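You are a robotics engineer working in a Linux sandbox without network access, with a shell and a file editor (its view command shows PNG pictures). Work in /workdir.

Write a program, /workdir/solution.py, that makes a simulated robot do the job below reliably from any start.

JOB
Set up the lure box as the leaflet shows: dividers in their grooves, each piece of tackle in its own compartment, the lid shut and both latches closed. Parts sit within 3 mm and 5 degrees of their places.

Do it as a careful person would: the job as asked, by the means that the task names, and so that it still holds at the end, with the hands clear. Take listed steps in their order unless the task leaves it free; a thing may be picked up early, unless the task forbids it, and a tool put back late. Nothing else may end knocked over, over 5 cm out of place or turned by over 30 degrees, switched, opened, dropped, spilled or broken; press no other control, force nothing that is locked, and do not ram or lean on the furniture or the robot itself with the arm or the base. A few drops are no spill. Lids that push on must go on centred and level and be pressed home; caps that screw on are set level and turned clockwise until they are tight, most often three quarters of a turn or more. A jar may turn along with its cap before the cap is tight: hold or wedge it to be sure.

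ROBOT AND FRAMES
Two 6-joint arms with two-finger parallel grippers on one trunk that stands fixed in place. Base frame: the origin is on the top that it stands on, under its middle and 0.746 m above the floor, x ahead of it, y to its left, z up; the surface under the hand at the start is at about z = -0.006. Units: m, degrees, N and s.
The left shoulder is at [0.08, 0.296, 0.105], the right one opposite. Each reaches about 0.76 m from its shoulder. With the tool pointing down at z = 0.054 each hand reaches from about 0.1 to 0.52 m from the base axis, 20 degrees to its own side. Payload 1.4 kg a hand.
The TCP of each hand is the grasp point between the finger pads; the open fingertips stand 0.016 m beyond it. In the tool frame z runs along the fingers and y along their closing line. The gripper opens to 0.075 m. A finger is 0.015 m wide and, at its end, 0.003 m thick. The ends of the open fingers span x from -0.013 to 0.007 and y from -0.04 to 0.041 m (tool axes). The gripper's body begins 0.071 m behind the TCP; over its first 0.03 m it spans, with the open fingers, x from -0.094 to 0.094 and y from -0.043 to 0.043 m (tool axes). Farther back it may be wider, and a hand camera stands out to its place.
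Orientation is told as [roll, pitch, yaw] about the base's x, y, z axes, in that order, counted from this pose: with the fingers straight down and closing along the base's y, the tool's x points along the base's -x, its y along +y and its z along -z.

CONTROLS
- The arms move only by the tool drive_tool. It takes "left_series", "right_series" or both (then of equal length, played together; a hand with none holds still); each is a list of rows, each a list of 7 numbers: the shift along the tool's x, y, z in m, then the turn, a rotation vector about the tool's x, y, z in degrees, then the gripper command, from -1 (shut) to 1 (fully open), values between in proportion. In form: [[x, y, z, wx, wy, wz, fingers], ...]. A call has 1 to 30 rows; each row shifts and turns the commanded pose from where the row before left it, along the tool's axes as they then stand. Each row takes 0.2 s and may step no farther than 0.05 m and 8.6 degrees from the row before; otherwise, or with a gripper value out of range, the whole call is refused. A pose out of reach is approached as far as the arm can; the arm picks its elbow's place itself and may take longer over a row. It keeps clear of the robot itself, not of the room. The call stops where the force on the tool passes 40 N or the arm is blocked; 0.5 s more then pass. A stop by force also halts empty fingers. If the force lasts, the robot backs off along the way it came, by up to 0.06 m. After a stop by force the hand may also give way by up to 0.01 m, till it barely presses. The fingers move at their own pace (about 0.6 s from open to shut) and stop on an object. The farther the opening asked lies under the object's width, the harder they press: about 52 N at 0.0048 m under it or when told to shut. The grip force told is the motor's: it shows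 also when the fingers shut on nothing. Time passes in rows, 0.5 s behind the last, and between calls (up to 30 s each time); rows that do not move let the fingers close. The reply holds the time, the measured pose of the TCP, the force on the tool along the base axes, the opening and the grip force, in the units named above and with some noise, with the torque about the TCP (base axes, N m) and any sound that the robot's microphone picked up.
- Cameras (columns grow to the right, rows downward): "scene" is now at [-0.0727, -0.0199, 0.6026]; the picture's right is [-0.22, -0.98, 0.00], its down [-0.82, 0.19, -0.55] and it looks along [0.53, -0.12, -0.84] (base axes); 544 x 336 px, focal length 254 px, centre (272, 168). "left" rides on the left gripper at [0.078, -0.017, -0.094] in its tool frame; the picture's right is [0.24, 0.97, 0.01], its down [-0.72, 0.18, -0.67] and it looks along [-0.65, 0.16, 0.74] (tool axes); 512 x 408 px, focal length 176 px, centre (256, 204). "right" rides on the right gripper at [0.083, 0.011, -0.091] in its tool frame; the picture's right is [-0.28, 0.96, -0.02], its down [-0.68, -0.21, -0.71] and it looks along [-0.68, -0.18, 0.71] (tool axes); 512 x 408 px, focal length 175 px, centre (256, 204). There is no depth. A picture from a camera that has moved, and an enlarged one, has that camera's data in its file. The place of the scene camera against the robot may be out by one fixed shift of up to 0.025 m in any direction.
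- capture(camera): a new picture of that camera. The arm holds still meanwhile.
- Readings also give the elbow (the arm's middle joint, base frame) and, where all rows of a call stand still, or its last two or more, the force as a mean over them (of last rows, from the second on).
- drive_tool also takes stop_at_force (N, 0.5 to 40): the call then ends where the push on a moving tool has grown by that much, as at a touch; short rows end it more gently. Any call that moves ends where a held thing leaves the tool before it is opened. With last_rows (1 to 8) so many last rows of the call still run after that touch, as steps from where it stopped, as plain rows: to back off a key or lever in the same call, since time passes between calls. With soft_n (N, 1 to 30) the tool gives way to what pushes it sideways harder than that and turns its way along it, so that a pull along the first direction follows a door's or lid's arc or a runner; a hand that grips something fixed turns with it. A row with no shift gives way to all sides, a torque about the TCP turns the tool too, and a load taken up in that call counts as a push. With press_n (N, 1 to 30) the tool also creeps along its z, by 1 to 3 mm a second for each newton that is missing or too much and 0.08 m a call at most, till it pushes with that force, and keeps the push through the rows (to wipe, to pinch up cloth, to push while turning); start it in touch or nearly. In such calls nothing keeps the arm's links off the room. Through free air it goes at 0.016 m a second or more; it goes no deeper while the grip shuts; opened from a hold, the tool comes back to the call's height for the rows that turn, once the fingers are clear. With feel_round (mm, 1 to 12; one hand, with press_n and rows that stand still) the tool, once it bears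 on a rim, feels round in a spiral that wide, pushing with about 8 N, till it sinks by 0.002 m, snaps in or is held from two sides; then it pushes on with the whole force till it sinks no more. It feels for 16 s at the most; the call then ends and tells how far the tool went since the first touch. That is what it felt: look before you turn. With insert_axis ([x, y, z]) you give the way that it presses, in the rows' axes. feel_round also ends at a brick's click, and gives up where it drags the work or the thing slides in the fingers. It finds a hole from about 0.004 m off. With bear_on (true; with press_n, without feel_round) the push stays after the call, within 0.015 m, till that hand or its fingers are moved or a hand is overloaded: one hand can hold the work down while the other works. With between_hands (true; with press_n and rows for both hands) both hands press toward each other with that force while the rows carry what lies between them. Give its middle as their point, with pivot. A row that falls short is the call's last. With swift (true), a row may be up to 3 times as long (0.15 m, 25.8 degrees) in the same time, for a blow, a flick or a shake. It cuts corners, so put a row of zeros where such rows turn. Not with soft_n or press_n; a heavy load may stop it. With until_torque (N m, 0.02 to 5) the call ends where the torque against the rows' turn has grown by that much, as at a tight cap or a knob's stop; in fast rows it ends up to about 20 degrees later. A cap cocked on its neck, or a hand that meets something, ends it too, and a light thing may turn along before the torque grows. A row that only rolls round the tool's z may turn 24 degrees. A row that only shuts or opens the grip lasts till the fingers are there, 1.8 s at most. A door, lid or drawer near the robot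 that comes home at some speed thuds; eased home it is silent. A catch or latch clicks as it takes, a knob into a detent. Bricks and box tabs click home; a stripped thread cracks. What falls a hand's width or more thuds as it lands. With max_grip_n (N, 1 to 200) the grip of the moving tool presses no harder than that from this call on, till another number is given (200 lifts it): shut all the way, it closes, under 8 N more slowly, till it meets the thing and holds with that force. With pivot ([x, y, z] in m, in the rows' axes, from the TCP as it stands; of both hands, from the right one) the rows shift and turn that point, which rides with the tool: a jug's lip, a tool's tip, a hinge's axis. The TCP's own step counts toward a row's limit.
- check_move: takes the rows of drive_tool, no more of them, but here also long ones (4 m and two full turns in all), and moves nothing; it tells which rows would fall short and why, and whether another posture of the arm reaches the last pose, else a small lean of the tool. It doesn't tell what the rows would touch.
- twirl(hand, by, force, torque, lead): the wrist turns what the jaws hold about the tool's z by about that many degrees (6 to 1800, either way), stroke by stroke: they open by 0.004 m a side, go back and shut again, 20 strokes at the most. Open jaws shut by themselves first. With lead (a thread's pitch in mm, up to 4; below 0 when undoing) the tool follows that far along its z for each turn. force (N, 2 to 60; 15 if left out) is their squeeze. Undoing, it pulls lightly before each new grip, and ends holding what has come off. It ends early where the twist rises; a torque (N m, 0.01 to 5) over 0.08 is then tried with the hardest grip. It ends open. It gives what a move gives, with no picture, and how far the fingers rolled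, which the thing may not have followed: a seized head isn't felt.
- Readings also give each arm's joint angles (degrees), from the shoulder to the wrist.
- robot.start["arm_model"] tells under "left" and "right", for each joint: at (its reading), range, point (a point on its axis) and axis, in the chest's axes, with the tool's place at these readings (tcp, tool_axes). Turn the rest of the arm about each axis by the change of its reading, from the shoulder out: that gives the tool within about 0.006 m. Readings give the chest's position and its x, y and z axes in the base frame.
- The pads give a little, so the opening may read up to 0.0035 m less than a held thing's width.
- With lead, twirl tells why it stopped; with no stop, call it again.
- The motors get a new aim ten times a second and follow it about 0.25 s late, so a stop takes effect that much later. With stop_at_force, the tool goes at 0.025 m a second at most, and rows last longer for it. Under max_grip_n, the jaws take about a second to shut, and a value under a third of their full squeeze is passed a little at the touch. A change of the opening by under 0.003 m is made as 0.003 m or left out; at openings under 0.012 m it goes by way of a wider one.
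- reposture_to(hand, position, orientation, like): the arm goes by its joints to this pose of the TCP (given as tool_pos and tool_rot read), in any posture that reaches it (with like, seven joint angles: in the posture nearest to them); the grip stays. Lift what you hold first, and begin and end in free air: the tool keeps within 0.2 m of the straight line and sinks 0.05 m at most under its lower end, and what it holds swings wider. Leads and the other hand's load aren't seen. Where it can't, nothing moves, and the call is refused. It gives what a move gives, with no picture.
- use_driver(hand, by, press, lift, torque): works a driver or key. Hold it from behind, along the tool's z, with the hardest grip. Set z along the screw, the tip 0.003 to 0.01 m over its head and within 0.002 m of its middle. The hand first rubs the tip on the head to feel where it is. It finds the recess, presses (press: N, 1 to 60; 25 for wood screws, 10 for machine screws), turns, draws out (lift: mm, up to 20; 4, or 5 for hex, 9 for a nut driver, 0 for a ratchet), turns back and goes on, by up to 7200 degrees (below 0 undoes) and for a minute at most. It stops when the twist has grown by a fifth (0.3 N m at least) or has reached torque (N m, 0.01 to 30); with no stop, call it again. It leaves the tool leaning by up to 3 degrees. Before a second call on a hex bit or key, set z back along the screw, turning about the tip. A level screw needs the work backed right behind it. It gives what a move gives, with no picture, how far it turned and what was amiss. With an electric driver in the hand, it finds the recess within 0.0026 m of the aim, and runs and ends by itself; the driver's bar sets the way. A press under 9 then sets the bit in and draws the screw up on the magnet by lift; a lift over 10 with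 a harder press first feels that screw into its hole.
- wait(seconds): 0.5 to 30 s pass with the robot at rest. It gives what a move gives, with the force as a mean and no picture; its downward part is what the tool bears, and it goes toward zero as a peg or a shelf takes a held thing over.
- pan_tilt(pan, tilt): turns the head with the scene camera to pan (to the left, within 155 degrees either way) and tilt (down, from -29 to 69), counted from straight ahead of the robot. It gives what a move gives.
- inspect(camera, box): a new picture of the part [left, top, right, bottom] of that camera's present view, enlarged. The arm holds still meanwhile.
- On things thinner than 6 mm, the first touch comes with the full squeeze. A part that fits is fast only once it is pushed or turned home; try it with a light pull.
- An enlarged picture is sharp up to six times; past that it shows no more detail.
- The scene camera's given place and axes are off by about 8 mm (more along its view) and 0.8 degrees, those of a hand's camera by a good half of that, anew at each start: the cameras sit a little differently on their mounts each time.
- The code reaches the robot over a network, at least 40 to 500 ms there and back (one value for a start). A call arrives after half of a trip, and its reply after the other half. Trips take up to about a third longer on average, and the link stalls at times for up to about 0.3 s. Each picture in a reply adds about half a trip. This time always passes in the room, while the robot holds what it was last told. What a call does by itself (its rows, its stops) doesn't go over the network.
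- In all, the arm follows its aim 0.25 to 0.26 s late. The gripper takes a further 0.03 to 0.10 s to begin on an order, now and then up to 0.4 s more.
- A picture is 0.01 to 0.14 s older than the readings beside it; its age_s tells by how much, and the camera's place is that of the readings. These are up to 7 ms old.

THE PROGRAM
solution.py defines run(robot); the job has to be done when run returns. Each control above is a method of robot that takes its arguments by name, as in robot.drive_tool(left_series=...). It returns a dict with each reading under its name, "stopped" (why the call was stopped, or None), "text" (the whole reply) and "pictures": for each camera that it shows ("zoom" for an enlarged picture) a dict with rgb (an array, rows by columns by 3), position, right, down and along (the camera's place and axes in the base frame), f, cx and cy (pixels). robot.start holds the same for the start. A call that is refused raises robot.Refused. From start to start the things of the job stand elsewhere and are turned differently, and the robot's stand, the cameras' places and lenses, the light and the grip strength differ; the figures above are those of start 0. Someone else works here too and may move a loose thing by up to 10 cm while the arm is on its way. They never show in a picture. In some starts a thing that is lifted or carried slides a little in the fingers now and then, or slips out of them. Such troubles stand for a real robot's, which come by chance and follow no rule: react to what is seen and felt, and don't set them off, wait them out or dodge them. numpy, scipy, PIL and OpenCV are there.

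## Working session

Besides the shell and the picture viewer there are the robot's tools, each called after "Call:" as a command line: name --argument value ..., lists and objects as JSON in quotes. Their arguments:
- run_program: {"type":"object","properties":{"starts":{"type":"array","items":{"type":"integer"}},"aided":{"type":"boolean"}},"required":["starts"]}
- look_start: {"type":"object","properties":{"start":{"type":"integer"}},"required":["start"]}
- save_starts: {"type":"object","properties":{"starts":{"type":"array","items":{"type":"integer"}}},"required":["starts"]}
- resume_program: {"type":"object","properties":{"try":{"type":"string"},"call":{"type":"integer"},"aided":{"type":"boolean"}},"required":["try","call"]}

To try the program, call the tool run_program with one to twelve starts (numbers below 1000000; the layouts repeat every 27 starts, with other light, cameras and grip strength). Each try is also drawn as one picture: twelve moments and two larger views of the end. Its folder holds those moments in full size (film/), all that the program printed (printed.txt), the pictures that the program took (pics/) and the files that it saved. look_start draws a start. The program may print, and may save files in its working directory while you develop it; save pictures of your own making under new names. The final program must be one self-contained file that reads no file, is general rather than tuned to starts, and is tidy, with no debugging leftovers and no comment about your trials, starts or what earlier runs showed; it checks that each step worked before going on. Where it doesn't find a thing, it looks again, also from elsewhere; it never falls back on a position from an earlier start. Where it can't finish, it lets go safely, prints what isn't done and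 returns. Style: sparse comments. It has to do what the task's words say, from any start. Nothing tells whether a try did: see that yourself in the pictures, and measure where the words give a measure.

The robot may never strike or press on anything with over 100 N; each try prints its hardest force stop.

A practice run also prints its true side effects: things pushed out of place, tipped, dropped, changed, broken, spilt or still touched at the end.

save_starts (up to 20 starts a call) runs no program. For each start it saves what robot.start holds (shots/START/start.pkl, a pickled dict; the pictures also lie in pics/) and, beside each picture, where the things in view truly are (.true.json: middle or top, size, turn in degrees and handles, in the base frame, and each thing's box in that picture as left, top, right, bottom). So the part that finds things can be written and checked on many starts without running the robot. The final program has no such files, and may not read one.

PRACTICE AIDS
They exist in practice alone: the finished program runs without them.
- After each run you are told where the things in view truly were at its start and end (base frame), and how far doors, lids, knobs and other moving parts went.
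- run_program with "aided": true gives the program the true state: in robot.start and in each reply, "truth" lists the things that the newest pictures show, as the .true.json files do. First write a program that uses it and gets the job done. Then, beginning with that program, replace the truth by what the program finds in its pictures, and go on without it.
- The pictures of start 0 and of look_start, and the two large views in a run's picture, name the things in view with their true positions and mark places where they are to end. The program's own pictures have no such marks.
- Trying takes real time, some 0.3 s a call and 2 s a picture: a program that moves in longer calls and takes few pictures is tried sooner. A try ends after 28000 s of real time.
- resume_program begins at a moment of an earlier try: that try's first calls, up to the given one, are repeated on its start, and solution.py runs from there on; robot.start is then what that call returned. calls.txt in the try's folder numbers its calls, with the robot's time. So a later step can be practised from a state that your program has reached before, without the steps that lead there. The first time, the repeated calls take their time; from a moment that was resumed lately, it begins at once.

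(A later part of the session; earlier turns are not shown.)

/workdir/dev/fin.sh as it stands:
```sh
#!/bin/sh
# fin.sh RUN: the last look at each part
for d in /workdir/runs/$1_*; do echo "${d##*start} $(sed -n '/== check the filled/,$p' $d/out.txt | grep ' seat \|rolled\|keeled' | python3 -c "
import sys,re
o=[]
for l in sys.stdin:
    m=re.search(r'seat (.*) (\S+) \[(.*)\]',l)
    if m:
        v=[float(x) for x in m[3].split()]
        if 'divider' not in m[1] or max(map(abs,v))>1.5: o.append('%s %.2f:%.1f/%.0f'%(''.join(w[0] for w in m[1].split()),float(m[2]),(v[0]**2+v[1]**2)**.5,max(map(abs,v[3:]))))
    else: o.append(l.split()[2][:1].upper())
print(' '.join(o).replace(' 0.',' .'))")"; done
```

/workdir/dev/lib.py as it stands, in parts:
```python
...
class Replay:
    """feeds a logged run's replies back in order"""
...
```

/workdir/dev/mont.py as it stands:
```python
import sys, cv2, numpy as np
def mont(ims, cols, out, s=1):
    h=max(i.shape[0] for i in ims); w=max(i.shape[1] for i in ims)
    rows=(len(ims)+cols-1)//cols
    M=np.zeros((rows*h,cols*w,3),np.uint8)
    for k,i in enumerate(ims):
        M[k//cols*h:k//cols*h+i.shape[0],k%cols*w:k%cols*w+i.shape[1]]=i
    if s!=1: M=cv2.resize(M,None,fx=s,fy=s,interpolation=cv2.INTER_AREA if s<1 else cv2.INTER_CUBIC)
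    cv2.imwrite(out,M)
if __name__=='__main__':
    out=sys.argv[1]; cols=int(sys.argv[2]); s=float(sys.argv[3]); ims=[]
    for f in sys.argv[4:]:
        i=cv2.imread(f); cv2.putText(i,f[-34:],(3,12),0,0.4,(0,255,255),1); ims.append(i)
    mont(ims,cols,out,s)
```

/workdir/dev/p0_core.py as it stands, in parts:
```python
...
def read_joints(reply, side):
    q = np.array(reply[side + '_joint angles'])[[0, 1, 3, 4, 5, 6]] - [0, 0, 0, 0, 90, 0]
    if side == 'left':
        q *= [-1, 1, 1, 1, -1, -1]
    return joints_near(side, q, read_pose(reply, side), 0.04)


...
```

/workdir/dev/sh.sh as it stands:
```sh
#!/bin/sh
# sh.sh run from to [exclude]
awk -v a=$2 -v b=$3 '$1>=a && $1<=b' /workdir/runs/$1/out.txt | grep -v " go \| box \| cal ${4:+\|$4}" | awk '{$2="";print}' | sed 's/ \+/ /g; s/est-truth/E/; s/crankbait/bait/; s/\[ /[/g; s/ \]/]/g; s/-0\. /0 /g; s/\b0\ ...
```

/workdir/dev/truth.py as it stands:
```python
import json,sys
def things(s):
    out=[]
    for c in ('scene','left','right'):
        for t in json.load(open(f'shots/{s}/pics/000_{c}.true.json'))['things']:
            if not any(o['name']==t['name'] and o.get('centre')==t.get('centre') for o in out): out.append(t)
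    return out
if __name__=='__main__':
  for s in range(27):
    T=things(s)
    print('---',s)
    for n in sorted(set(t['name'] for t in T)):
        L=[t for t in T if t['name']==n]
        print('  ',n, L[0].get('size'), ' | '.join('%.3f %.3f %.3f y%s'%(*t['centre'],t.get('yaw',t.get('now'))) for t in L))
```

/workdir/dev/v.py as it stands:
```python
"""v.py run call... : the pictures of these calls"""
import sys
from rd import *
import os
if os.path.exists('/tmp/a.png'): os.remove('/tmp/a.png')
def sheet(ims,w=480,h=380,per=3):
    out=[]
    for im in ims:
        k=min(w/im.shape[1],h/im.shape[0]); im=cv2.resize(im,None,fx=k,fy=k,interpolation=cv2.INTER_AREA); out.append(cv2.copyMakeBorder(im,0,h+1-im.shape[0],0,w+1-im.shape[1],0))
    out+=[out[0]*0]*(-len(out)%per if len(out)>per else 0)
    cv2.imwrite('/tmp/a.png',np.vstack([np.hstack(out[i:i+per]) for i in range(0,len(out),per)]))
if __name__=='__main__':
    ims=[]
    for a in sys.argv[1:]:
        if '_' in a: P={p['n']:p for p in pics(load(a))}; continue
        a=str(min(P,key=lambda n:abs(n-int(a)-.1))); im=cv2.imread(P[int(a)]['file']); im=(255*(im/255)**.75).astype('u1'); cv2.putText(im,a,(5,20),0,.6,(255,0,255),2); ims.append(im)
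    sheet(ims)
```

Call:
run_program --starts '[512,514,519,520,521,522,523,524,525,526]'

```text
start 512: the program ran to its end; ended at 1222 s after 761 calls; force stops 0; side effects: none; picture: runs/068_start512/film.png
truly, at the start (base frame, m): lure box middle [0.343, -0.163, 0.022], turned -60.0 degrees; divider middle [0.424, -0.383, 0.025], turned -67.0 degrees; divider middle [0.437, -0.414, 0.025], turned -67.0 degrees; divider middle [0.451, -0.446, 0.025], turned -67.0 degrees; divider middle [0.464, -0.477, 0.025], turned -67.0 degrees; divider middle [0.478, -0.508, 0.025], turned -67.0 degrees; divider middle [0.491, -0.539, 0.025], turned -67.0 degrees; round bobber middle [0.133, -0.371, 0.017], turned -126.0 degrees; split shot tub middle [0.52, -0.324, 0.014], turned -77.0 degrees; round bobber middle [0.629, -0.436, 0.017], turned 57.0 degrees; swivel tub middle [0.55, -0.401, 0.014], turned -74.0 degrees; leader spool middle [0.626, -0.526, 0.009], turned 5.0 degrees; small crankbait middle [0.148, 0.004, 0.009], turned -73.0 degrees; small crankbait middle [0.243, -0.306, 0.009], turned -139.0 degrees; small crankbait middle [0.277, 0.099, 0.009], turned 117.0 degrees; right lure box latch middle [0.292, -0.279, 0.028], turned to 70.0 degrees (shut 0.0, open 70.0)
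truly, at the end (base frame, m): lure box middle [0.344, -0.163, 0.022], turned -59.0 degrees; divider middle [0.265, -0.107, 0.023], turned -59.0 degrees; divider middle [0.288, -0.145, 0.023], turned -59.0 degrees; divider middle [0.31, -0.183, 0.023], turned -59.0 degrees; divider middle [0.333, -0.22, 0.023], turned -59.0 degrees; divider middle [0.359, -0.102, 0.023], turned -59.0 degrees; divider middle [0.405, -0.177, 0.023], turned -59.0 degrees; round bobber middle [0.254, -0.089, 0.021], turned 11.0 degrees; split shot tub middle [0.275, -0.127, 0.018], turned -137.0 degrees; round bobber middle [0.298, -0.164, 0.021], turned -2.0 degrees; swivel tub middle [0.321, -0.201, 0.018], turned -132.0 degrees; leader spool middle [0.356, -0.259, 0.013], turned 83.0 degrees; small crankbait middle [0.336, -0.066, 0.013], turned -59.0 degrees; small crankbait middle [0.38, -0.141, 0.013], turned -59.0 degrees; small crankbait middle [0.427, -0.216, 0.013], turned -60.0 degrees
truly, parts that move: right lure box latch turns from 0 (shut) to 70 (open) degrees: 70 at the start, -0 to 70 on the way, -0 at the end; lure box lid turns from 0 (shut) to 130 (open) degrees: 130 at the start, 88.5 to 130 on the way, 88.5 at the end; left lure box latch turns from 0 (shut) to 70 (open) degrees: 70 at the start, -0 to 70 on the way, -0 at the end
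END 1378 184 354

start 514: the program ran to its end; ended at 934 s after 466 calls; force stops 0; side effects: none; picture: runs/068_start514/film.png
truly, at the start (base frame, m): lure box middle [0.31, -0.555, 0.014], turned -171.0 degrees; divider middle [0.153, -0.711, 0.017], turned -74.0 degrees; divider middle [0.163, -0.744, 0.017], turned -74.0 degrees; divider middle [0.173, -0.776, 0.017], turned -74.0 degrees; divider middle [0.182, -0.809, 0.017], turned -74.0 degrees; divider middle [0.192, -0.842, 0.017], turned -74.0 degrees; divider middle [0.201, -0.874, 0.017], turned -74.0 degrees; split shot tub middle [0.316, -0.265, 0.006], turned -166.0 degrees; swivel tub middle [0.279, -1.003, 0.006], turned -94.0 degrees; leader spool middle [0.494, -0.92, 0.001], turned 117.0 degrees; small crankbait middle [0.484, -0.382, 0.001], turned 179.0 degrees; small crankbait middle [0.519, -0.442, 0.001], turned -169.0 degrees; small crankbait middle [0.576, -0.309, 0.001], turned -82.0 degrees; left lure box latch middle [0.369, -0.443, 0.02], turned to 70.0 degrees (shut 0.0, open 70.0); diving lip middle [0.305, -0.119, 0.017], turned -84.0 degrees; leaflet middle [0.637, 0.285, 0.135], turned -84.0 degrees
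truly, at the end (base frame, m): lure box middle [0.309, -0.559, 0.014], turned -169.0 degrees; divider middle [0.389, -0.505, 0.015], turned -169.0 degrees; divider middle [0.345, -0.513, 0.015], turned -169.0 degrees; divider middle [0.361, -0.595, 0.015], turned -169.0 degrees; divider middle [0.302, -0.521, 0.015], turned -169.0 degrees; divider middle [0.259, -0.529, 0.015], turned -169.0 degrees; split shot tub middle [0.316, -0.265, 0.006], turned -166.0 degrees; small crankbait middle [0.484, -0.382, 0.001], turned 179.0 degrees; small crankbait middle [0.519, -0.442, 0.001], turned -169.0 degrees; small crankbait middle [0.576, -0.309, 0.001], turned -82.0 degrees; lure lower shell middle [0.226, 0.24, 0.016], turned -84.0 degrees; leaflet middle [0.637, 0.285, 0.135], turned -84.0 degrees
truly, parts that move: left lure box latch turns from 0 (shut) to 70 (open) degrees: 70 at the start, 70 to 70 on the way, 70 at the end; right lure box latch turns from 0 (shut) to 70 (open) degrees: 70 at the start, 70 to 70 on the way, 70 at the end; lure box lid turns from 0 (shut) to 130 (open) degrees: 130 at the start, 130 to 130 on the way, 130 at the end
Could not stow the red bobber: the red bobber is out of reach.
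Not done: stow the red bobber; stow the split shot tub; stow the yellow bobber; stow the swivel tub; stow the leader spool; stow the orange crankbait; stow the blue crankbait; stow the white crankbait; check the filled box; shut the lid; close the left latch; close the right latch.
END 1398 397 353

start 519: the program ran to its end; ended at 965 s after 608 calls; force stops 0; side effects: none; picture: runs/068_start519/film.png
truly, at the start (base frame, m): lure box middle [0.347, -0.108, 0.022], turned -54.0 degrees; divider middle [0.31, -0.347, 0.025], turned -42.0 degrees; divider middle [0.342, -0.362, 0.025], turned -43.0 degrees; divider middle [0.369, -0.384, 0.025], turned -42.0 degrees; divider middle [0.386, -0.415, 0.025], turned -42.0 degrees; divider middle [0.412, -0.438, 0.025], turned -42.0 degrees; divider middle [0.437, -0.461, 0.025], turned -42.0 degrees; split shot tub middle [0.268, -0.313, 0.013], turned -9.0 degrees; round bobber middle [0.491, -0.284, 0.016], turned -109.0 degrees; swivel tub middle [0.584, -0.21, 0.013], turned -110.0 degrees; leader spool middle [0.203, -0.239, 0.008], turned -19.0 degrees; small crankbait middle [0.181, -0.008, 0.008], turned -124.0 degrees; small crankbait middle [0.11, 0.08, 0.008], turned -49.0 degrees; small crankbait middle [0.161, 0.169, 0.008], turned 133.0 degrees; right lure box latch middle [0.307, -0.228, 0.028], turned to 70.0 degrees (shut 0.0, open 70.0); divider block middle [0.373, -0.403, 0.008], turned -42.0 degrees
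truly, at the end (base frame, m): lure box middle [0.35, -0.105, 0.022], turned -54.0 degrees; divider middle [0.412, -0.114, 0.023], turned -54.0 degrees; divider middle [0.293, -0.092, 0.023], turned -54.0 degrees; divider middle [0.267, -0.056, 0.023], turned -54.0 degrees; divider middle [0.319, -0.127, 0.023], turned -54.0 degrees; divider middle [0.345, -0.163, 0.023], turned -54.0 degrees; divider middle [0.361, -0.043, 0.023], turned -54.0 degrees; round bobber middle [0.254, -0.038, 0.02], turned -4.0 degrees; split shot tub middle [0.279, -0.074, 0.017], turned -78.0 degrees; round bobber middle [0.305, -0.11, 0.02], turned 19.0 degrees; swivel tub middle [0.332, -0.146, 0.017], turned -179.0 degrees; leader spool middle [0.371, -0.199, 0.012], turned -58.0 degrees; small crankbait middle [0.335, -0.009, 0.012], turned -55.0 degrees; small crankbait middle [0.386, -0.08, 0.012], turned -54.0 degrees; small crankbait middle [0.437, -0.151, 0.012], turned -55.0 degrees
truly, parts that move: right lure box latch turns from 0 (shut) to 70 (open) degrees: 70 at the start, -0 to 70 on the way, -0 at the end; lure box lid turns from 0 (shut) to 130 (open) degrees: 130 at the start, 81.9 to 130 on the way, 81.9 at the end; left lure box latch turns from 0 (shut) to 70 (open) degrees: 70 at the start, -0 to 70 on the way, -0 at the end
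END 1143 150 354

start 520: the program ran to its end; ended at 1403 s after 727 calls; force stops 0; side effects: none; picture: runs/068_start520/film.png
truly, at the start (base frame, m): lure box middle [0.346, -0.062, 0.015], turned -42.0 degrees; divider middle [0.43, -0.313, 0.018], turned -39.0 degrees; divider middle [0.456, -0.334, 0.018], turned -39.0 degrees; divider middle [0.483, -0.356, 0.018], turned -39.0 degrees; divider middle [0.509, -0.377, 0.018], turned -39.0 degrees; divider middle [0.536, -0.399, 0.018], turned -39.0 degrees; divider middle [0.562, -0.42, 0.018], turned -39.0 degrees; round bobber middle [0.495, -0.186, 0.01], turned -95.0 degrees; split shot tub middle [0.304, -0.251, 0.007], turned -120.0 degrees; round bobber middle [0.625, -0.296, 0.01], turned -123.0 degrees; swivel tub middle [0.611, -0.167, 0.007], turned -134.0 degrees; leader spool middle [0.03, -0.158, 0.002], turned 153.0 degrees; small crankbait middle [0.199, -0.117, 0.002], turned 140.0 degrees; small crankbait middle [0.155, 0.089, 0.002], turned -100.0 degrees; small crankbait middle [0.343, 0.179, 0.002], turned 163.0 degrees; right lure box latch middle [0.333, -0.188, 0.021], turned to 70.0 degrees (shut 0.0, open 70.0)
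truly, at the end (base frame, m): lure box middle [0.346, -0.061, 0.015], turned -42.0 degrees; divider middle [0.288, -0.06, 0.016], turned -42.0 degrees; divider middle [0.32, -0.089, 0.016], turned -42.0 degrees; divider middle [0.255, -0.031, 0.016], turned -42.0 degrees; divider middle [0.354, -0.119, 0.016], turned -42.0 degrees; divider middle [0.344, 0.002, 0.016], turned -42.0 degrees; divider middle [0.409, -0.057, 0.016], turned -42.0 degrees; round bobber middle [0.237, -0.016, 0.014], turned -94.0 degrees; split shot tub middle [0.271, -0.046, 0.011], turned -161.0 degrees; round bobber middle [0.305, -0.074, 0.014], turned -165.0 degrees; swivel tub middle [0.337, -0.104, 0.011], turned 169.0 degrees; leader spool middle [0.387, -0.148, 0.006], turned 127.0 degrees; small crankbait middle [0.31, 0.029, 0.006], turned -43.0 degrees; small crankbait middle [0.377, -0.03, 0.006], turned -42.0 degrees; small crankbait middle [0.441, -0.087, 0.006], turned -43.0 degrees
truly, parts that move: right lure box latch turns from 0 (shut) to 70 (open) degrees: 70 at the start, -0 to 70 on the way, -0 at the end; lure box lid turns from 0 (shut) to 130 (open) degrees: 130 at the start, 83.4 to 130 on the way, 83.4 at the end; left lure box latch turns from 0 (shut) to 70 (open) degrees: 70 at the start, 0 to 70 on the way, -0 at the end
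END 1505 178 353

start 521: the program ran to its end; ended at 1697 s after 994 calls; force stops 0; side effects: none; picture: runs/068_start521/film.png
truly, at the start (base frame, m): lure box middle [0.335, -0.082, 0.017], turned 50.0 degrees; divider middle [0.426, -0.294, 0.02], turned -37.0 degrees; divider middle [0.453, -0.315, 0.02], turned -37.0 degrees; divider middle [0.481, -0.335, 0.02], turned -37.0 degrees; divider middle [0.508, -0.355, 0.02], turned -37.0 degrees; divider middle [0.535, -0.376, 0.02], turned -37.0 degrees; divider middle [0.562, -0.396, 0.02], turned -37.0 degrees; round bobber middle [0.291, -0.284, 0.011], turned 21.0 degrees; split shot tub middle [0.498, -0.17, 0.008], turned -163.0 degrees; round bobber middle [0.417, -0.436, 0.011], turned 143.0 degrees; swivel tub middle [0.149, 0.003, 0.008], turned 104.0 degrees; leader spool middle [0.646, -0.326, 0.003], turned -34.0 degrees; small crankbait middle [0.215, 0.026, 0.003], turned -38.0 degrees; small crankbait middle [0.223, 0.18, 0.003], turned -156.0 degrees; small crankbait middle [0.167, -0.294, 0.003], turned 41.0 degrees; left lure box latch middle [0.364, -0.206, 0.023], turned to 70.0 degrees (shut 0.0, open 70.0)
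truly, at the end (base frame, m): lure box middle [0.34, -0.077, 0.017], turned 49.0 degrees; divider middle [0.312, -0.169, 0.018], turned 49.0 degrees; divider middle [0.341, -0.136, 0.018], turned 49.0 degrees; divider middle [0.37, -0.102, 0.018], turned 49.0 degrees; divider middle [0.398, -0.069, 0.018], turned 49.0 degrees; divider middle [0.277, -0.082, 0.018], turned 49.0 degrees; divider middle [0.335, -0.015, 0.018], turned 49.0 degrees; round bobber middle [0.298, -0.187, 0.015], turned 70.0 degrees; split shot tub middle [0.326, -0.152, 0.012], turned -114.0 degrees; round bobber middle [0.355, -0.119, 0.015], turned -168.0 degrees; swivel tub middle [0.384, -0.084, 0.012], turned 109.0 degrees; leader spool middle [0.427, -0.035, 0.007], turned -75.0 degrees; small crankbait middle [0.249, -0.116, 0.007], turned 50.0 degrees; small crankbait middle [0.307, -0.048, 0.007], turned 50.0 degrees; small crankbait middle [0.365, 0.018, 0.007], turned 49.0 degrees
truly, parts that move: left lure box latch turns from 0 (shut) to 70 (open) degrees: 70 at the start, -0 to 70 on the way, -0 at the end; lure box lid turns from 0 (shut) to 130 (open) degrees: 130 at the start, 89.1 to 130 on the way, 89.1 at the end; right lure box latch turns from 0 (shut) to 70 (open) degrees: 70 at the start, -0 to 70 on the way, -0 at the end
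END 2099 484 348

start 522: the program ran to its end; ended at 1606 s after 928 calls; force stops 0; side effects: none; picture: runs/068_start522/film.png
truly, at the start (base frame, m): lure box middle [0.311, -0.098, 0.015], turned -50.0 degrees; divider middle [0.492, -0.238, 0.018], turned -40.0 degrees; divider middle [0.518, -0.259, 0.018], turned -40.0 degrees; divider middle [0.531, -0.293, 0.018], turned -40.0 degrees; divider middle [0.57, -0.303, 0.018], turned -40.0 degrees; divider middle [0.596, -0.325, 0.018], turned -40.0 degrees; divider middle [0.622, -0.347, 0.018], turned -40.0 degrees; round bobber middle [0.428, -0.007, 0.01], turned 4.0 degrees; split shot tub middle [0.437, -0.375, 0.007], turned 59.0 degrees; round bobber middle [0.629, -0.214, 0.01], turned -62.0 degrees; swivel tub middle [0.328, -0.34, 0.007], turned 132.0 degrees; leader spool middle [0.19, 0.146, 0.002], turned -86.0 degrees; small crankbait middle [0.043, -0.134, 0.002], turned -10.0 degrees; small crankbait middle [0.199, -0.171, 0.002], turned 152.0 degrees; small crankbait middle [0.031, 0.138, 0.002], turned -93.0 degrees; lure box lid middle [0.423, -0.004, 0.104], turned to 130.0 degrees (shut 0.0, open 130.0)
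truly, at the end (base frame, m): lure box middle [0.309, -0.078, 0.015], turned -47.0 degrees; divider middle [0.221, -0.04, 0.016], turned -47.0 degrees; divider middle [0.251, -0.072, 0.016], turned -47.0 degrees; divider middle [0.281, -0.105, 0.016], turned -47.0 degrees; divider middle [0.312, -0.137, 0.016], turned -47.0 degrees; divider middle [0.313, -0.016, 0.016], turned -47.0 degrees; divider middle [0.373, -0.08, 0.016], turned -47.0 degrees; round bobber middle [0.206, -0.025, 0.014], turned -72.0 degrees; split shot tub middle [0.236, -0.056, 0.011], turned 12.0 degrees; round bobber middle [0.267, -0.089, 0.014], turned -110.0 degrees; swivel tub middle [0.296, -0.121, 0.011], turned 85.0 degrees; leader spool middle [0.341, -0.17, 0.006], turned -133.0 degrees; small crankbait middle [0.281, 0.014, 0.006], turned -46.0 degrees; small crankbait middle [0.341, -0.051, 0.006], turned -46.0 degrees; small crankbait middle [0.403, -0.115, 0.006], turned -48.0 degrees
truly, parts that move: lure box lid turns from 0 (shut) to 130 (open) degrees: 130 at the start, 91 to 130 on the way, 91 at the end; right lure box latch turns from 0 (shut) to 70 (open) degrees: 70 at the start, -0 to 70 on the way, -0 at the end; left lure box latch turns from 0 (shut) to 70 (open) degrees: 70 at the start, -0 to 70 on the way, -0 at the end
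END 1831 280 361

start 523: the program ran to its end; ended at 1290 s after 651 calls; force stops 0; side effects: none; picture: runs/068_start523/film.png
truly, at the start (base frame, m): lure box middle [0.41, -0.121, 0.022], turned -45.0 degrees; divider middle [0.476, -0.379, 0.025], turned -8.0 degrees; divider middle [0.51, -0.384, 0.025], turned -8.0 degrees; divider middle [0.543, -0.389, 0.025], turned -8.0 degrees; divider middle [0.577, -0.394, 0.025], turned -8.0 degrees; divider middle [0.611, -0.399, 0.025], turned -8.0 degrees; divider middle [0.644, -0.403, 0.025], turned -8.0 degrees; round bobber middle [0.659, -0.536, 0.016], turned -162.0 degrees; split shot tub middle [0.577, -0.265, 0.013], turned -178.0 degrees; round bobber middle [0.731, -0.427, 0.016], turned 139.0 degrees; swivel tub middle [0.374, -0.397, 0.013], turned -121.0 degrees; leader spool middle [0.252, -0.25, 0.008], turned 37.0 degrees; small crankbait middle [0.117, -0.159, 0.008], turned 31.0 degrees; small crankbait middle [0.294, 0.145, 0.008], turned 123.0 degrees; small crankbait middle [0.258, 0.039, 0.008], turned 47.0 degrees; lure box lid middle [0.513, -0.016, 0.11], turned to 130.0 degrees (shut 0.0, open 130.0)
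truly, at the end (base frame, m): lure box middle [0.409, -0.121, 0.022], turned -45.0 degrees; divider middle [0.319, -0.086, 0.023], turned -45.0 degrees; divider middle [0.35, -0.118, 0.023], turned -45.0 degrees; divider middle [0.382, -0.149, 0.023], turned 135.0 degrees; divider middle [0.413, -0.179, 0.023], turned 135.0 degrees; divider middle [0.409, -0.058, 0.023], turned 135.0 degrees; divider middle [0.472, -0.12, 0.023], turned 135.0 degrees; round bobber middle [0.303, -0.071, 0.02], turned -28.0 degrees; split shot tub middle [0.335, -0.103, 0.017], turned -43.0 degrees; round bobber middle [0.797, -0.53, 0.016], turned 96.0 degrees; swivel tub middle [0.374, -0.397, 0.013], turned -121.0 degrees; leader spool middle [0.252, -0.25, 0.008], turned 37.0 degrees; small crankbait middle [0.117, -0.159, 0.008], turned 31.0 degrees; small crankbait middle [0.294, 0.145, 0.008], turned 123.0 degrees; small crankbait middle [0.258, 0.039, 0.008], turned 47.0 degrees; lure box lid middle [0.512, -0.017, 0.11], turned to 130.0 degrees (shut 0.0, open 130.0)
truly, parts that move: lure box lid turns from 0 (shut) to 130 (open) degrees: 130 at the start, 130 to 130 on the way, 130 at the end; right lure box latch turns from 0 (shut) to 70 (open) degrees: 70 at the start, 70 to 70 on the way, 70 at the end; left lure box latch turns from 0 (shut) to 70 (open) degrees: 70 at the start, 70 to 70 on the way, 70 at the end
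Could not stow the yellow bobber: the yellow bobber is out of reach.
Not done: stow the yellow bobber; stow the swivel tub; stow the leader spool; stow the orange crankbait; stow the blue crankbait; stow the white crankbait; check the filled box; shut the lid; close the left latch; close the right latch.
END 1754 524 354

start 524: the program ran to its end; ended at 1326 s after 802 calls; force stops 0; side effects: none; picture: runs/068_start524/film.png
truly, at the start (base frame, m): lure box middle [0.436, -0.202, 0.02], turned -4.0 degrees; divider middle [0.316, -0.39, 0.023], turned -133.0 degrees; divider middle [0.293, -0.415, 0.023], turned -133.0 degrees; divider middle [0.27, -0.44, 0.023], turned -133.0 degrees; divider middle [0.246, -0.464, 0.023], turned -133.0 degrees; divider middle [0.223, -0.489, 0.023], turned -133.0 degrees; divider middle [0.2, -0.514, 0.023], turned -133.0 degrees; round bobber middle [0.192, -0.647, 0.014], turned -99.0 degrees; split shot tub middle [0.129, -0.4, 0.011], turned 152.0 degrees; round bobber middle [0.195, -0.082, 0.014], turned 99.0 degrees; swivel tub middle [0.339, -0.47, 0.011], turned -171.0 degrees; leader spool middle [0.427, -0.427, 0.006], turned 111.0 degrees; small crankbait middle [0.39, -0.025, 0.006], turned 112.0 degrees; small crankbait middle [0.318, 0.001, 0.006], turned -76.0 degrees; small crankbait middle [0.278, 0.074, 0.006], turned -115.0 degrees; lead weight middle [0.388, 0.344, 0.009], turned -108.0 degrees
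truly, at the end (base frame, m): lure box middle [0.442, -0.203, 0.02], turned -6.0 degrees; divider middle [0.482, -0.245, 0.021], turned 174.0 degrees; divider middle [0.491, -0.162, 0.021], turned 175.0 degrees; divider middle [0.439, -0.24, 0.021], turned -5.0 degrees; divider middle [0.351, -0.232, 0.021], turned -5.0 degrees; divider middle [0.394, -0.237, 0.021], turned -6.0 degrees; divider middle [0.403, -0.153, 0.021], turned 175.0 degrees; round bobber middle [0.328, -0.23, 0.018], turned -104.0 degrees; split shot tub middle [0.373, -0.235, 0.015], turned 146.0 degrees; round bobber middle [0.417, -0.239, 0.018], turned 94.0 degrees; swivel tub middle [0.461, -0.244, 0.015], turned -176.0 degrees; leader spool middle [0.527, -0.251, 0.01], turned 12.0 degrees; small crankbait middle [0.359, -0.151, 0.01], turned -5.0 degrees; small crankbait middle [0.447, -0.16, 0.01], turned -6.0 degrees; small crankbait middle [0.535, -0.168, 0.01], turned -7.0 degrees; diving lip middle [0.316, 0.233, 0.015], turned -93.0 degrees
truly, parts that move: left lure box latch turns from 0 (shut) to 70 (open) degrees: 70 at the start, -0 to 70 on the way, -0 at the end; right lure box latch turns from 0 (shut) to 70 (open) degrees: 70 at the start, -0 to 70 on the way, -0 at the end; lure box lid turns from 0 (shut) to 130 (open) degrees: 130 at the start, 98.1 to 130 on the way, 98.1 at the end
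END 1424 166 354

start 525: the program ran to its end; ended at 1554 s after 934 calls; force stops 0; side effects: none; picture: runs/068_start525/film.png
truly, at the start (base frame, m): lure box middle [0.278, 0.016, 0.015], turned -15.0 degrees; divider middle [0.434, -0.163, 0.018], turned 5.0 degrees; divider middle [0.467, -0.16, 0.018], turned 5.0 degrees; divider middle [0.501, -0.157, 0.018], turned 5.0 degrees; divider middle [0.535, -0.154, 0.018], turned 5.0 degrees; divider middle [0.569, -0.151, 0.018], turned 5.0 degrees; divider middle [0.603, -0.148, 0.018], turned 5.0 degrees; round bobber middle [0.502, -0.324, 0.009], turned 70.0 degrees; split shot tub middle [0.458, -0.297, 0.006], turned 46.0 degrees; round bobber middle [0.72, -0.185, 0.009], turned -35.0 degrees; swivel tub middle [0.141, 0.171, 0.006], turned 91.0 degrees; leader spool middle [0.344, -0.204, 0.001], turned -130.0 degrees; small crankbait middle [0.279, -0.199, 0.001], turned -121.0 degrees; small crankbait middle [-0.024, 0.106, 0.001], turned 157.0 degrees; small crankbait middle [0.102, -0.14, 0.001], turned 11.0 degrees; lure box lid middle [0.315, 0.158, 0.104], turned to 130.0 degrees (shut 0.0, open 130.0)
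truly, at the end (base frame, m): lure box middle [0.275, 0.019, 0.015], turned -31.0 degrees; divider middle [0.179, 0.03, 0.016], turned -31.0 degrees; divider middle [0.217, 0.008, 0.016], turned -30.0 degrees; divider middle [0.255, -0.014, 0.016], turned 149.0 degrees; divider middle [0.293, -0.037, 0.016], turned -31.0 degrees; divider middle [0.26, 0.08, 0.016], turned -30.0 degrees; divider middle [0.335, 0.035, 0.016], turned -31.0 degrees; round bobber middle [0.159, 0.042, 0.013], turned -139.0 degrees; split shot tub middle [0.197, 0.018, 0.01], turned -165.0 degrees; round bobber middle [0.236, -0.004, 0.013], turned 145.0 degrees; swivel tub middle [0.272, -0.025, 0.01], turned 118.0 degrees; leader spool middle [0.331, -0.058, 0.005], turned -70.0 degrees; small crankbait middle [0.221, 0.101, 0.005], turned -30.0 degrees; small crankbait middle [0.296, 0.056, 0.005], turned -32.0 degrees; small crankbait middle [0.373, 0.009, 0.005], turned -29.0 degrees; lure box lid middle [0.276, 0.021, 0.039], turned to -0.0 degrees (shut 0.0, open 130.0)
truly, parts that move: lure box lid turns from 0 (shut) to 130 (open) degrees: 130 at the start, -0 to 130 on the way, -0 at the end; left lure box latch turns from 0 (shut) to 70 (open) degrees: 70 at the start, -0 to 70 on the way, -0 at the end; right lure box latch turns from 0 (shut) to 70 (open) degrees: 70 at the start, -0 to 70 on the way, -0 at the end
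END 1712 268 354

start 526: the program ran to its end; ended at 1382 s after 915 calls; force stops 0; side effects: none; picture: runs/068_start526/film.png
truly, at the start (base frame, m): lure box middle [0.283, -0.579, 0.019], turned -93.0 degrees; divider middle [0.07, -0.755, 0.022], turned -113.0 degrees; divider middle [0.056, -0.786, 0.022], turned -113.0 degrees; divider middle [0.043, -0.817, 0.022], turned -113.0 degrees; divider middle [0.029, -0.848, 0.022], turned -113.0 degrees; divider middle [0.016, -0.88, 0.022], turned -113.0 degrees; divider middle [0.002, -0.911, 0.022], turned -113.0 degrees; split shot tub middle [0.333, -0.807, 0.011], turned 66.0 degrees; round bobber middle [0.166, -0.743, 0.014], turned 80.0 degrees; leader spool middle [0.229, -0.808, 0.006], turned -5.0 degrees; small crankbait middle [0.307, -0.39, 0.006], turned -166.0 degrees; small crankbait middle [0.102, -0.489, 0.006], turned 41.0 degrees; small crankbait middle [0.225, -0.251, 0.006], turned 117.0 degrees; lure lower shell middle [0.268, 0.277, 0.021], turned -96.0 degrees; treble hook middle [0.291, 0.459, 0.006], turned -102.0 degrees; lead weight middle [0.339, 0.075, 0.008], turned -64.0 degrees
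truly, at the end (base frame, m): lure box middle [0.286, -0.576, 0.019], turned -94.0 degrees; divider middle [0.254, -0.485, 0.02], turned 86.0 degrees; divider middle [0.251, -0.529, 0.02], turned 86.0 degrees; divider middle [0.334, -0.535, 0.02], turned -94.0 degrees; round bobber middle [0.256, -0.463, 0.018], turned 161.0 degrees; split shot tub middle [0.253, -0.507, 0.015], turned 3.0 degrees; small crankbait middle [0.335, -0.491, 0.01], turned -95.0 degrees; small crankbait middle [0.328, -0.579, 0.01], turned -94.0 degrees; lure lower shell middle [0.268, 0.277, 0.021], turned -96.0 degrees; treble hook middle [0.291, 0.459, 0.006], turned -102.0 degrees; lead weight middle [0.314, 0.082, 0.008], turned -96.0 degrees; divider block middle [0.025, -0.817, 0.006], turned -114.0 degrees; lead weight middle [0.339, 0.075, 0.008], turned -64.0 degrees; leaflet middle [0.68, 0.237, 0.14], turned -96.0 degrees; brass rattle middle [0.267, 0.081, 0.008], turned -96.0 degrees; treble hook middle [0.296, 0.517, 0.006], turned -97.0 degrees
truly, parts that move: left lure box latch turns from 0 (shut) to 70 (open) degrees: 70 at the start, -0 to 70 on the way, -0 at the end; lure box lid turns from 0 (shut) to 130 (open) degrees: 130 at the start, -0 to 130 on the way, -0 at the end; right lure box latch turns from 0 (shut) to 70 (open) degrees: 70 at the start, -0 to 70 on the way, -0 at the end
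END 1617 261 350
```

```bash
cd /workdir; python3 dev/st.py 068 | cut -c1-420; sh dev/fin.sh 068; n=$(grep "== stow the yellow" runs/068_start523/out.txt | cut -d' ' -f1); sh dev/sh.sh 068_start523 $n $((n+110)) "rolled\|refresh" | head -70
```

```text
512 758 | rb@232 T:red bobber is not where it was | ls@474 T:ader spool is not where it was many | sl@703 H:thud | ll@730 H:click+
514 463 | d1@81 NO:++ | d2@129 SLIDE:box 4 | d3@173 SLIDE:rack + | rb@323 NO:+ T:red bobber is out of reach NO:+ T:red bobber is out of reach NO:+ T:red bobber is out of reach many NO:+ T:red bobber is out of reach NO:+ T:red bobber is out of reach NO:+ T:red bobber is out of reach NO:+ T:red bobber is out of reach NO:+ T:red bobber is out of reach NO:+ T:red bobber is out of reach FAILED: | bb@431 SLIDE:box 9 | bb@4
519 605 | yb@287 T:low bobber is not where it was | sl@549 H:thud | ll@574 H:click+
520 724 | rb@237 T:red bobber is not where it was | ls@437 T:d not get hold of leader spool | sl@667 H:thud | ll@692 H:click+
521 991 | st@371 SLIDE:box 7 many | oc@594 T: crankbait is not where it was+ many STOPPED:anded pose is now measured one LOST: T:crankbait slipped from fingers T:t get hold of orange crankbait | bb@907 SLIDE:box 8 | sl@944 H:thud | ll@962 H:click+
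522 925 | d6@198 SLIDE:rack  T:divider is not where it was SLIDE:rack  many | rb@274 SLIDE:box 0 many+ | wc@767 T: crankbait is not where it was | bb@835 SLIDE:box 9 | sl@870 H:thud | ll@894 H:click+
523 648 | d3@111 SLIDE:rack + | yb@389 T: not get hold of yellow bobber NO: SLIDE:rack  many T: not get hold of yellow bobber T:low bobber is not where it was NO:+ STOPPED:anded pose is now measured one T: not get hold of yellow bobber NO:+ T:low bobber is not where it was NO:+ T:yellow bobber is out of reach NO:+ T:yellow bobber is out of reach NO:+ T:yellow bobber is out of reach NO:+ T:yellow bobber is out of reac
524 799 | ls@427 T:ader spool is not where it was | oc@478 SLIDE:box 7 | bb@715 SLIDE:box 9 | sl@748 H:thud | ll@767 H:click+
525 931 | d5@176 SLIDE:rack  | yb@352 NO:+ T:yellow bobber is out of reach | st@470 T:swivel tub is not where it was SLIDE:box 8 T:did not get hold of swivel tub many T:swivel tub is not where it was+ SLIDE:box 7 | bb@838 SLIDE:rack  | sl@875 H:thud | ll@898 H:click+
526 912 | d4@170 SLIDE:rack + | rb@315 SLIDE:box 5 T:red bobber is not where it was many | st@447 T:t shot tub is not where it was T:not get hold of split shot tub many | bb@808 SLIDE:box 8 | bb@826 SLIDE:rack  | sl@860 H:thud | ll@883 H:click+
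512 d .43:0.9/0 rb .68:1.3/0 sst .61:1.1/0 yb .59:1.2/0 st .59:0.1/0 ls .47:0.7/0 oc .51:0.4/1 bc .51:0.9/0 wc .54:1.5/1
514 
519 rb .65:0.7/0 sst .64:1.0/0 yb .64:1.3/0 st .60:1.0/0 ls .34:0.9/0 oc .48:1.3/0 bc .46:0.7/0 wc .46:0.7/1
520 d .72:0.2/1 rb .63:1.5/0 sst .67:0.9/0 yb .67:1.3/0 st .56:0.5/0 ls .37:0.8/0 oc .51:0.5/1 bc .44:1.4/0 wc .44:0.6/2
521 d .49:0.6/0 d .46:0.2/0 d .52:0.3/0 rb .58:0.8/0 sst .61:0.0/0 yb .60:0.5/0 st .00:1.3/0 ls .41:0.1/0 oc .50:1.2/0 bc .53:0.5/0 wc .53:0.6/0 st .54:1.3/0
522 rb .72:1.1/0 sst .71:1.0/0 yb .71:0.8/0 st .58:0.1/0 ls .36:0.6/0 oc .57:0.6/1 bc .54:1.1/1 wc .55:2.0/1
523 
524 d .59:0.2/0 d .59:0.4/0 d .68:0.6/0 d .49:0.4/0 d .69:0.1/1 rb .61:0.5/0 sst .63:0.7/0 yb .66:0.3/0 st .56:1.0/0 ls .41:1.0/0 oc .51:1.7/0 bc .56:0.3/0 wc .52:0.9/1
525 d .46:0.7/0 d .58:0.7/0 rb .70:1.3/0 sst .73:1.6/0 yb .69:1.6/0 st .64:0.8/0 ls .33:0.8/0 oc .58:0.8/1 bc .53:0.3/1 wc .48:2.6/1 wc .47:1.1/1
526 d .44:1.1/0 d .52:0.8/0 d .58:0.9/0 d .68:0.4/0 rb .67:0.8/0 sst .51:0.3/0 yb .61:0.9/0 st .48:1.1/0 ls .35:1.6/0 oc .58:0.5/0 bc .58:1.2/1 wc .56:1.5/1
364 seat split shot tub 0.700 [-1. -0.6 -0.1 0 0 -0.]
364 == stow the yellow bobber
364 plan yellow bobber 6.414 9.786 -inf
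372 stopover 8.250 [0.4 -0.54 0.]
376 sight 0.675
376 take yellow bobber 6.414 right (-45, 20, 0, 300) 6.337 moved [1. -3.4 0.5 0 0 0.]
379 sight 0.609
379 take yellow bobber 6.414 right (-45, 20, 0, 300) 6.392 moved [-0.3 4.2 -0.3 0 0 0.]
382 rest 1.058 6.579
386 rest 10.165 2.717
387 gripped 0.003 0.000 [-7.7, 0.9, -2.6]
389 TROUBLE the fingers did not get hold of the yellow bobber
389 plan yellow bobber 4.892 9.786 -inf
397 found yellow bobber [0.738 -0.443 0.] 0.000 0.829 0.526
397 plan yellow bobber -2.549 9.786 -inf
403 stopover -1.267 [0.4 -0.54 0.]
409 NO SLIDE box
415 SLIDE rack 5.320 [11.3 54.8 0 0 0 0.] (-15, 0, 0, 0) 10.364 []
418 rack [0.559 -0.386 0.] 37.883 0.629 False 1.013 21
418 take rack 10.364 right (-15, 0, 0, 0) 7.820 moved [-1.4 -2.6 0 0 0 -0.3]
421 rest 0.854 1.261
423 gripped 0.001 59.200 [3.8, -0.4, 0.2]
424 slid [0.4 -2.8 -2.1 0.9 -0.1 -0.1] [8.2, -2.8, 0.8]
427 rack [0.536 -0.335 0.] 38.184 0.621 False 0.978 21
427 after [1.6 -3. 0 0 0 -0.]
427 plan yellow bobber 6.997 9.786 -inf
434 stopover 8.827 [0.42 -0.52 0.]
438 sight 0.642
438 take yellow bobber 6.997 right (-45, 20, 0, 330) 6.939 moved [0.6 -1.6 0 0 0 0.]
441 sight 0.606
441 take yellow bobber 6.997 right (-45, 20, 0, 330) 6.755 moved [-0.1 2.4 -0.2 0 0 0.]
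443 rest 0.955 2.754
444 gripped 0.003 0.000 [4.0, -1.7, 1.4]
446 TROUBLE the fingers did not get hold of the yellow bobber
446 plan yellow bobber 5.255 9.786 -inf
454 found yellow bobber [0.749 -0.45 0.] 0.000 0.838 0.512
454 stopover 7.103 [0.42 -0.52 0.]
458 sight 0.642
458 take yellow bobber 5.255 right (-45, 20, 0, 330) moved [10.2 -9.4 0.2 0 0 0.]
458 TROUBLE the yellow bobber is not where it was
458 plan yellow bobber -3.196 9.786 -inf
466 stopover -1.908 [0.42 -0.52 0.]
472 NO SLIDE box
```

```bash
cd /workdir/dev; cat rd.py | head -40; cat > d3.py <<'E'
from lib import *
import sys
run=sys.argv[1]; R=Replay(run)
for a,b in zip(sys.argv[2::2],sys.argv[3::2]):
  for k in range(int(a),int(b)):
    e=R.L[k]; r=e[3]
    if 'right_tool_pos' in r:
        rows=np.array(e[2].get('right_series',[[0]*7]))
        print(k,e[1][:5],len(rows),(rows[:,:3].sum(0)*1000).round(1),round(rows[-1,6],2),'t',r['time_s'],'pos',(np.array(r['right_tool_pos'])*1000).round(1),'q',read_joints(r,'right').round(2),'w',r['right_gripper_width'],r['right_wrist_force'])
    else: print(k,e[1])
E
python3 d3.py 068_start523 372 390 436 447; python3 v.py 068_start523 378 379 440 441
```

```text
import pickle, glob, cv2, numpy as np, os
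np.set_printoptions(precision=4,suppress=True,linewidth=170)
class P(dict):
    def __missing__(s,k):
        if k=='rgb': s['rgb']=cv2.imread(s['file'])[:,:,::-1].copy(); return s['rgb']
        raise KeyError(k)
def load(run):
    out=[]; d0=f'/workdir/runs/{run}'
    files=sorted((f for f in glob.glob(d0+'/pics/*.png') if not os.path.basename(f).startswith('000_')),key=lambda f:int(os.path.basename(f).split('_')[0])); i=0
    last=None
    with open(d0+'/log.pkl','rb') as f:
        while True:
            try: n,nm,kw,d=pickle.load(f)
            except Exception: break
            if 'left_tool_pos' in d: last=d
            for c in list(d.get('pictures',{})):
                p=P(d['pictures'][c]); p['camera']=kw.get('camera',c); p['n']=n; p['reading']=last; p['kind']=c
                if nm=='start': p['file']=f'{d0}/pics/000_{c}.png'
                else: p['file']=files[i] if i<len(files) else None; i+=1
                d['pictures'][c]=p
            out.append((n,nm,kw,d))
    return out
def pics(L): return [p for n,nm,kw,d in L for p in d.get('pictures',{}).values()]
372 inspect
373 drive 30 [326.3 812.8 143.9] 0.2 t 663.1 pos [ 617.2 -561.1  127.4] q [-21.81  49.93  43.29  42.87  22.88  46.2 ] w 0.0448 [-9.7, 3.7, -1.5]
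374 drive 8 [156.7 115.8 -24.4] 0.2 t 665.4 pos [ 700.1 -391.    74.2] q [-4.22 59.53 38.5  38.18 27.   54.28] w 0.0448 [-13.6, 0.3, -2.8]
375 capture
376 inspect
377 drive 7 [ -2.5 -11.3  25.5] 0.2 t 669.0 pos [ 707.5 -410.7   58. ] q [-5.99 63.08 35.71 36.63 26.5  53.49] w 0.0448 [-14.2, 2.6, -1.4]
378 capture
379 inspect
380 drive 10 [13.3 -5.  26.2] 0.2 t 673.3 pos [ 720.1 -417.3   33.6] q [-6.54 68.98 30.1  35.6  26.02 53.21] w 0.0448 [-13.0, 2.3, -0.6]
381 drive 2 [-13.    2.9 -17.9] 0.2 t 674.4 pos [ 716.1 -416.1   31.1] q [-6.48 68.06 31.93 35.6  26.01 53.2 ] w 0.0448 [15.6, -0.7, -0.6]
382 drive 2 [6.8 1.6 4.9] 0.2 t 675.5 pos [ 717.5 -415.3   37.7] q [-6.4  67.77 31.39 35.8  26.   53.21] w 0.0448 [-5.0, 1.2, -0.4]
383 drive 2 [12.6 -8.5 10.2] 0.2 t 676.6 pos [ 717.4 -414.7   36. ] q [-6.33 67.85 31.53 35.71 26.1  53.23] w 0.0448 [-8.2, 1.4, 1.6]
384 drive 2 [ 4.  -2.5  3.5] 0.2 t 677.6 pos [ 718.5 -415.4   29.3] q [-6.38 69.01 30.61 35.71 26.1  53.21] w 0.0448 [-14.1, 1.8, 0.3]
385 drive 2 [-26.5  15.9 -23.9] 0.2 t 678.7 pos [ 719.2 -416.    41.1] q [-6.42 68.86 28.58 37.3  26.1  53.22] w 0.0448 [-2.0, 0.9, -2.3]
386 drive 2 [11.6 -7.4  9.9] 0.2 t 679.7 pos [ 716.4 -415.5   32.8] q [-6.4  69.01 29.55 37.26 26.13 53.29] w 0.0448 [4.8, -1.6, -0.1]
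387 drive 1 [0. 0. 0.] -1.0 t 683.0 pos [ 717.9 -415.3   35.3] q [-6.36 68.89 29.51 36.92 26.18 53.28] w 0.0 [-7.7, 0.9, -2.6]
388 drive 1 [0. 0. 0.] 0.2 t 684.6 pos [ 718.  -414.9   35. ] q [-6.32 68.94 29.48 36.91 26.2  53.29] w 0.0448 [0.0, 0.1, -0.4]
389 drive 10 [-17.8  14.  -57.9] 0.2 t 687.3 pos [ 700.2 -397.    77.2] q [-4.67 59.39 38.41 37.91 27.3  54.22] w 0.0448 [13.4, -1.9, 1.7]
436 drive 7 [ 84.  126.6  42.5] 0.2 t 811.2 pos [ 698.9 -430.5   78.3] q [-13.74  56.42  44.98  28.16  -1.93  26.09] w 0.0452 [-8.1, 1.7, -0.5]
437 capture
438 inspect
439 drive 8 [ -1.5 -19.9  19.7] 0.2 t 815.3 pos [ 704.9 -444.4   59.2] q [-14.74  59.95  42.68  26.9   -1.78  26.07] w 0.0452 [-13.7, 4.2, -1.3]
440 capture
441 inspect
442 drive 8 [26.   4.7 26.5] 0.2 t 819.3 pos [ 719.6 -440.7   30.9] q [-14.03  67.28  34.59  28.11  -1.39  26.1 ] w 0.0452 [-15.1, 3.4, -1.1]
443 drive 2 [-10.3   1.   -6.1] 0.2 t 820.3 pos [ 720.  -441.6   32.6] q [-14.1   67.42  34.01  28.4   -1.4   26.09] w 0.0452 [6.2, -1.3, 1.5]
444 drive 1 [0. 0. 0.] -1.0 t 824.0 pos [ 719.1 -441.2   27.8] q [-14.13  67.45  34.83  27.91  -1.58  26.1 ] w 0.0 [4.0, -1.7, 1.4]
445 drive 1 [0. 0. 0.] 0.2 t 825.5 pos [ 721.3 -437.4   30.2] q [-13.94  67.33  34.92  27.41  -2.23  26.29] w 0.0452 [-1.5, 0.4, 0.2]
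446 drive 12 [-28.6   2.7 -59.1] 0.2 t 828.5 pos [ 695.8 -439.4   77.8] q [-14.47  56.06  45.69  27.91  -1.52  26.19] w 0.0452 [12.9, -3.2, 0.4]
```

```bash
cd /workdir; cat runs/06[78]_*/out.txt | grep " rest " | awk '{n++; d=$5-$4; if(d>1)a++; if(d>2)b++; if($5>2)c++; s+=$4; t+=$5} END{print n,a,b,c,s/n,t/n}'; for f in runs/0[56]*/out.txt; do grep " take \| gripped\|not get hold" $f | awk -v f=${f#runs/} '/ take /{h=$0} /gripped/{ if (h ~ /\(-(43|45|48|51)/) print f, $1, substr(h, index(h,"take")+5, 52), $5, $6}'; done | sed 's/.out.txt//' | head -50
```

```text
385 22 6 42 1.11266 1.24837
056_start437 382 red bobber 5.643 right (-45, 20, 0, 345) 7.138 moved 0.002 27.800
056_start445 172 divider 5.319 right (-51, 0, 0, 270) 6.108 moved [ 3 0.001 1.700
056_start449 500 leader spool -0.946 right (-45, 0, 0, 345) -0.873 mo 0.001 53.000
056_start452 429 leader spool 2.737 right (-43.5, 0, 0, 0) 5.383 move 0.003 53.300
058_start467 545 orange crankbait 6.268 left (-45, -23, 0, 0) 6.430 m 0.002 18.200
058_start468 335 red bobber 7.195 left (-43.5, -20, 0, 270) 8.695 mov 0.001 28.300
059_start464 356 red bobber 5.530 right (-45, 20, 0, 345) 6.219 moved 0.003 28.500
059_start476 518 leader spool -0.707 right (-45, 0, 0, 345) -0.881 mo 0.001 50.600
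059_start479 401 leader spool 2.414 right (-43.5, 0, 0, 0) 7.617 move 0.002 54.000
060_start472 170 divider 5.112 right (-51, 0, 0, 90) 6.131 moved [-4. 0.001 1.600
061_start491 352 red bobber 5.721 right (-45, 20, 0, 345) 7.170 moved 0.002 28.600
061_start495 402 red bobber 4.650 left (-45, -20, 0, 270) 7.650 moved 0.001 25.800
061_start496 456 orange crankbait 3.312 right (-45, 23, 0, 0) 1.881 m 0.001 18.600
064_start11 164 split shot tub 11.695 right (-43.5, 0, 0, 15) 11.695 0.001 31.000
064_start3 301 swivel tub 11.695 right (-43.5, 0, 0, 0) 11.695 move 0.001 30.400
065_start3 132 split shot tub 4.220 right (-43.5, 0, 0, 30) 4.895 m 0.001 30.700
066_start506 389 leader spool 1.878 right (-43.5, 0, 0, 0) 7.989 move 0.002 0.000
067_start506 398 leader spool 1.887 right (-43.5, 0, 0, 0) 8.501 move 0.000 53.800
067_start518 319 red bobber 6.922 right (-45, 20, 0, 345) 7.146 moved 0.002 27.800
068_start521 613 orange crankbait 3.434 left (-43.5, -15, -0.014, 0)  0.001 16.400
068_start523 387 yellow bobber 6.414 right (-45, 20, 0, 300) 6.392 mo 0.003 0.000
068_start523 444 yellow bobber 6.997 right (-45, 20, 0, 330) 6.755 mo 0.003 0.000
068_start523 491 yellow bobber -3.196 right (-48, 20, 0, 330) -1.329  0.002 0.000
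068_start525 509 swivel tub 9.551 left (-45, 0, 0, 285) 10.650 moved  0.001 0.000
```

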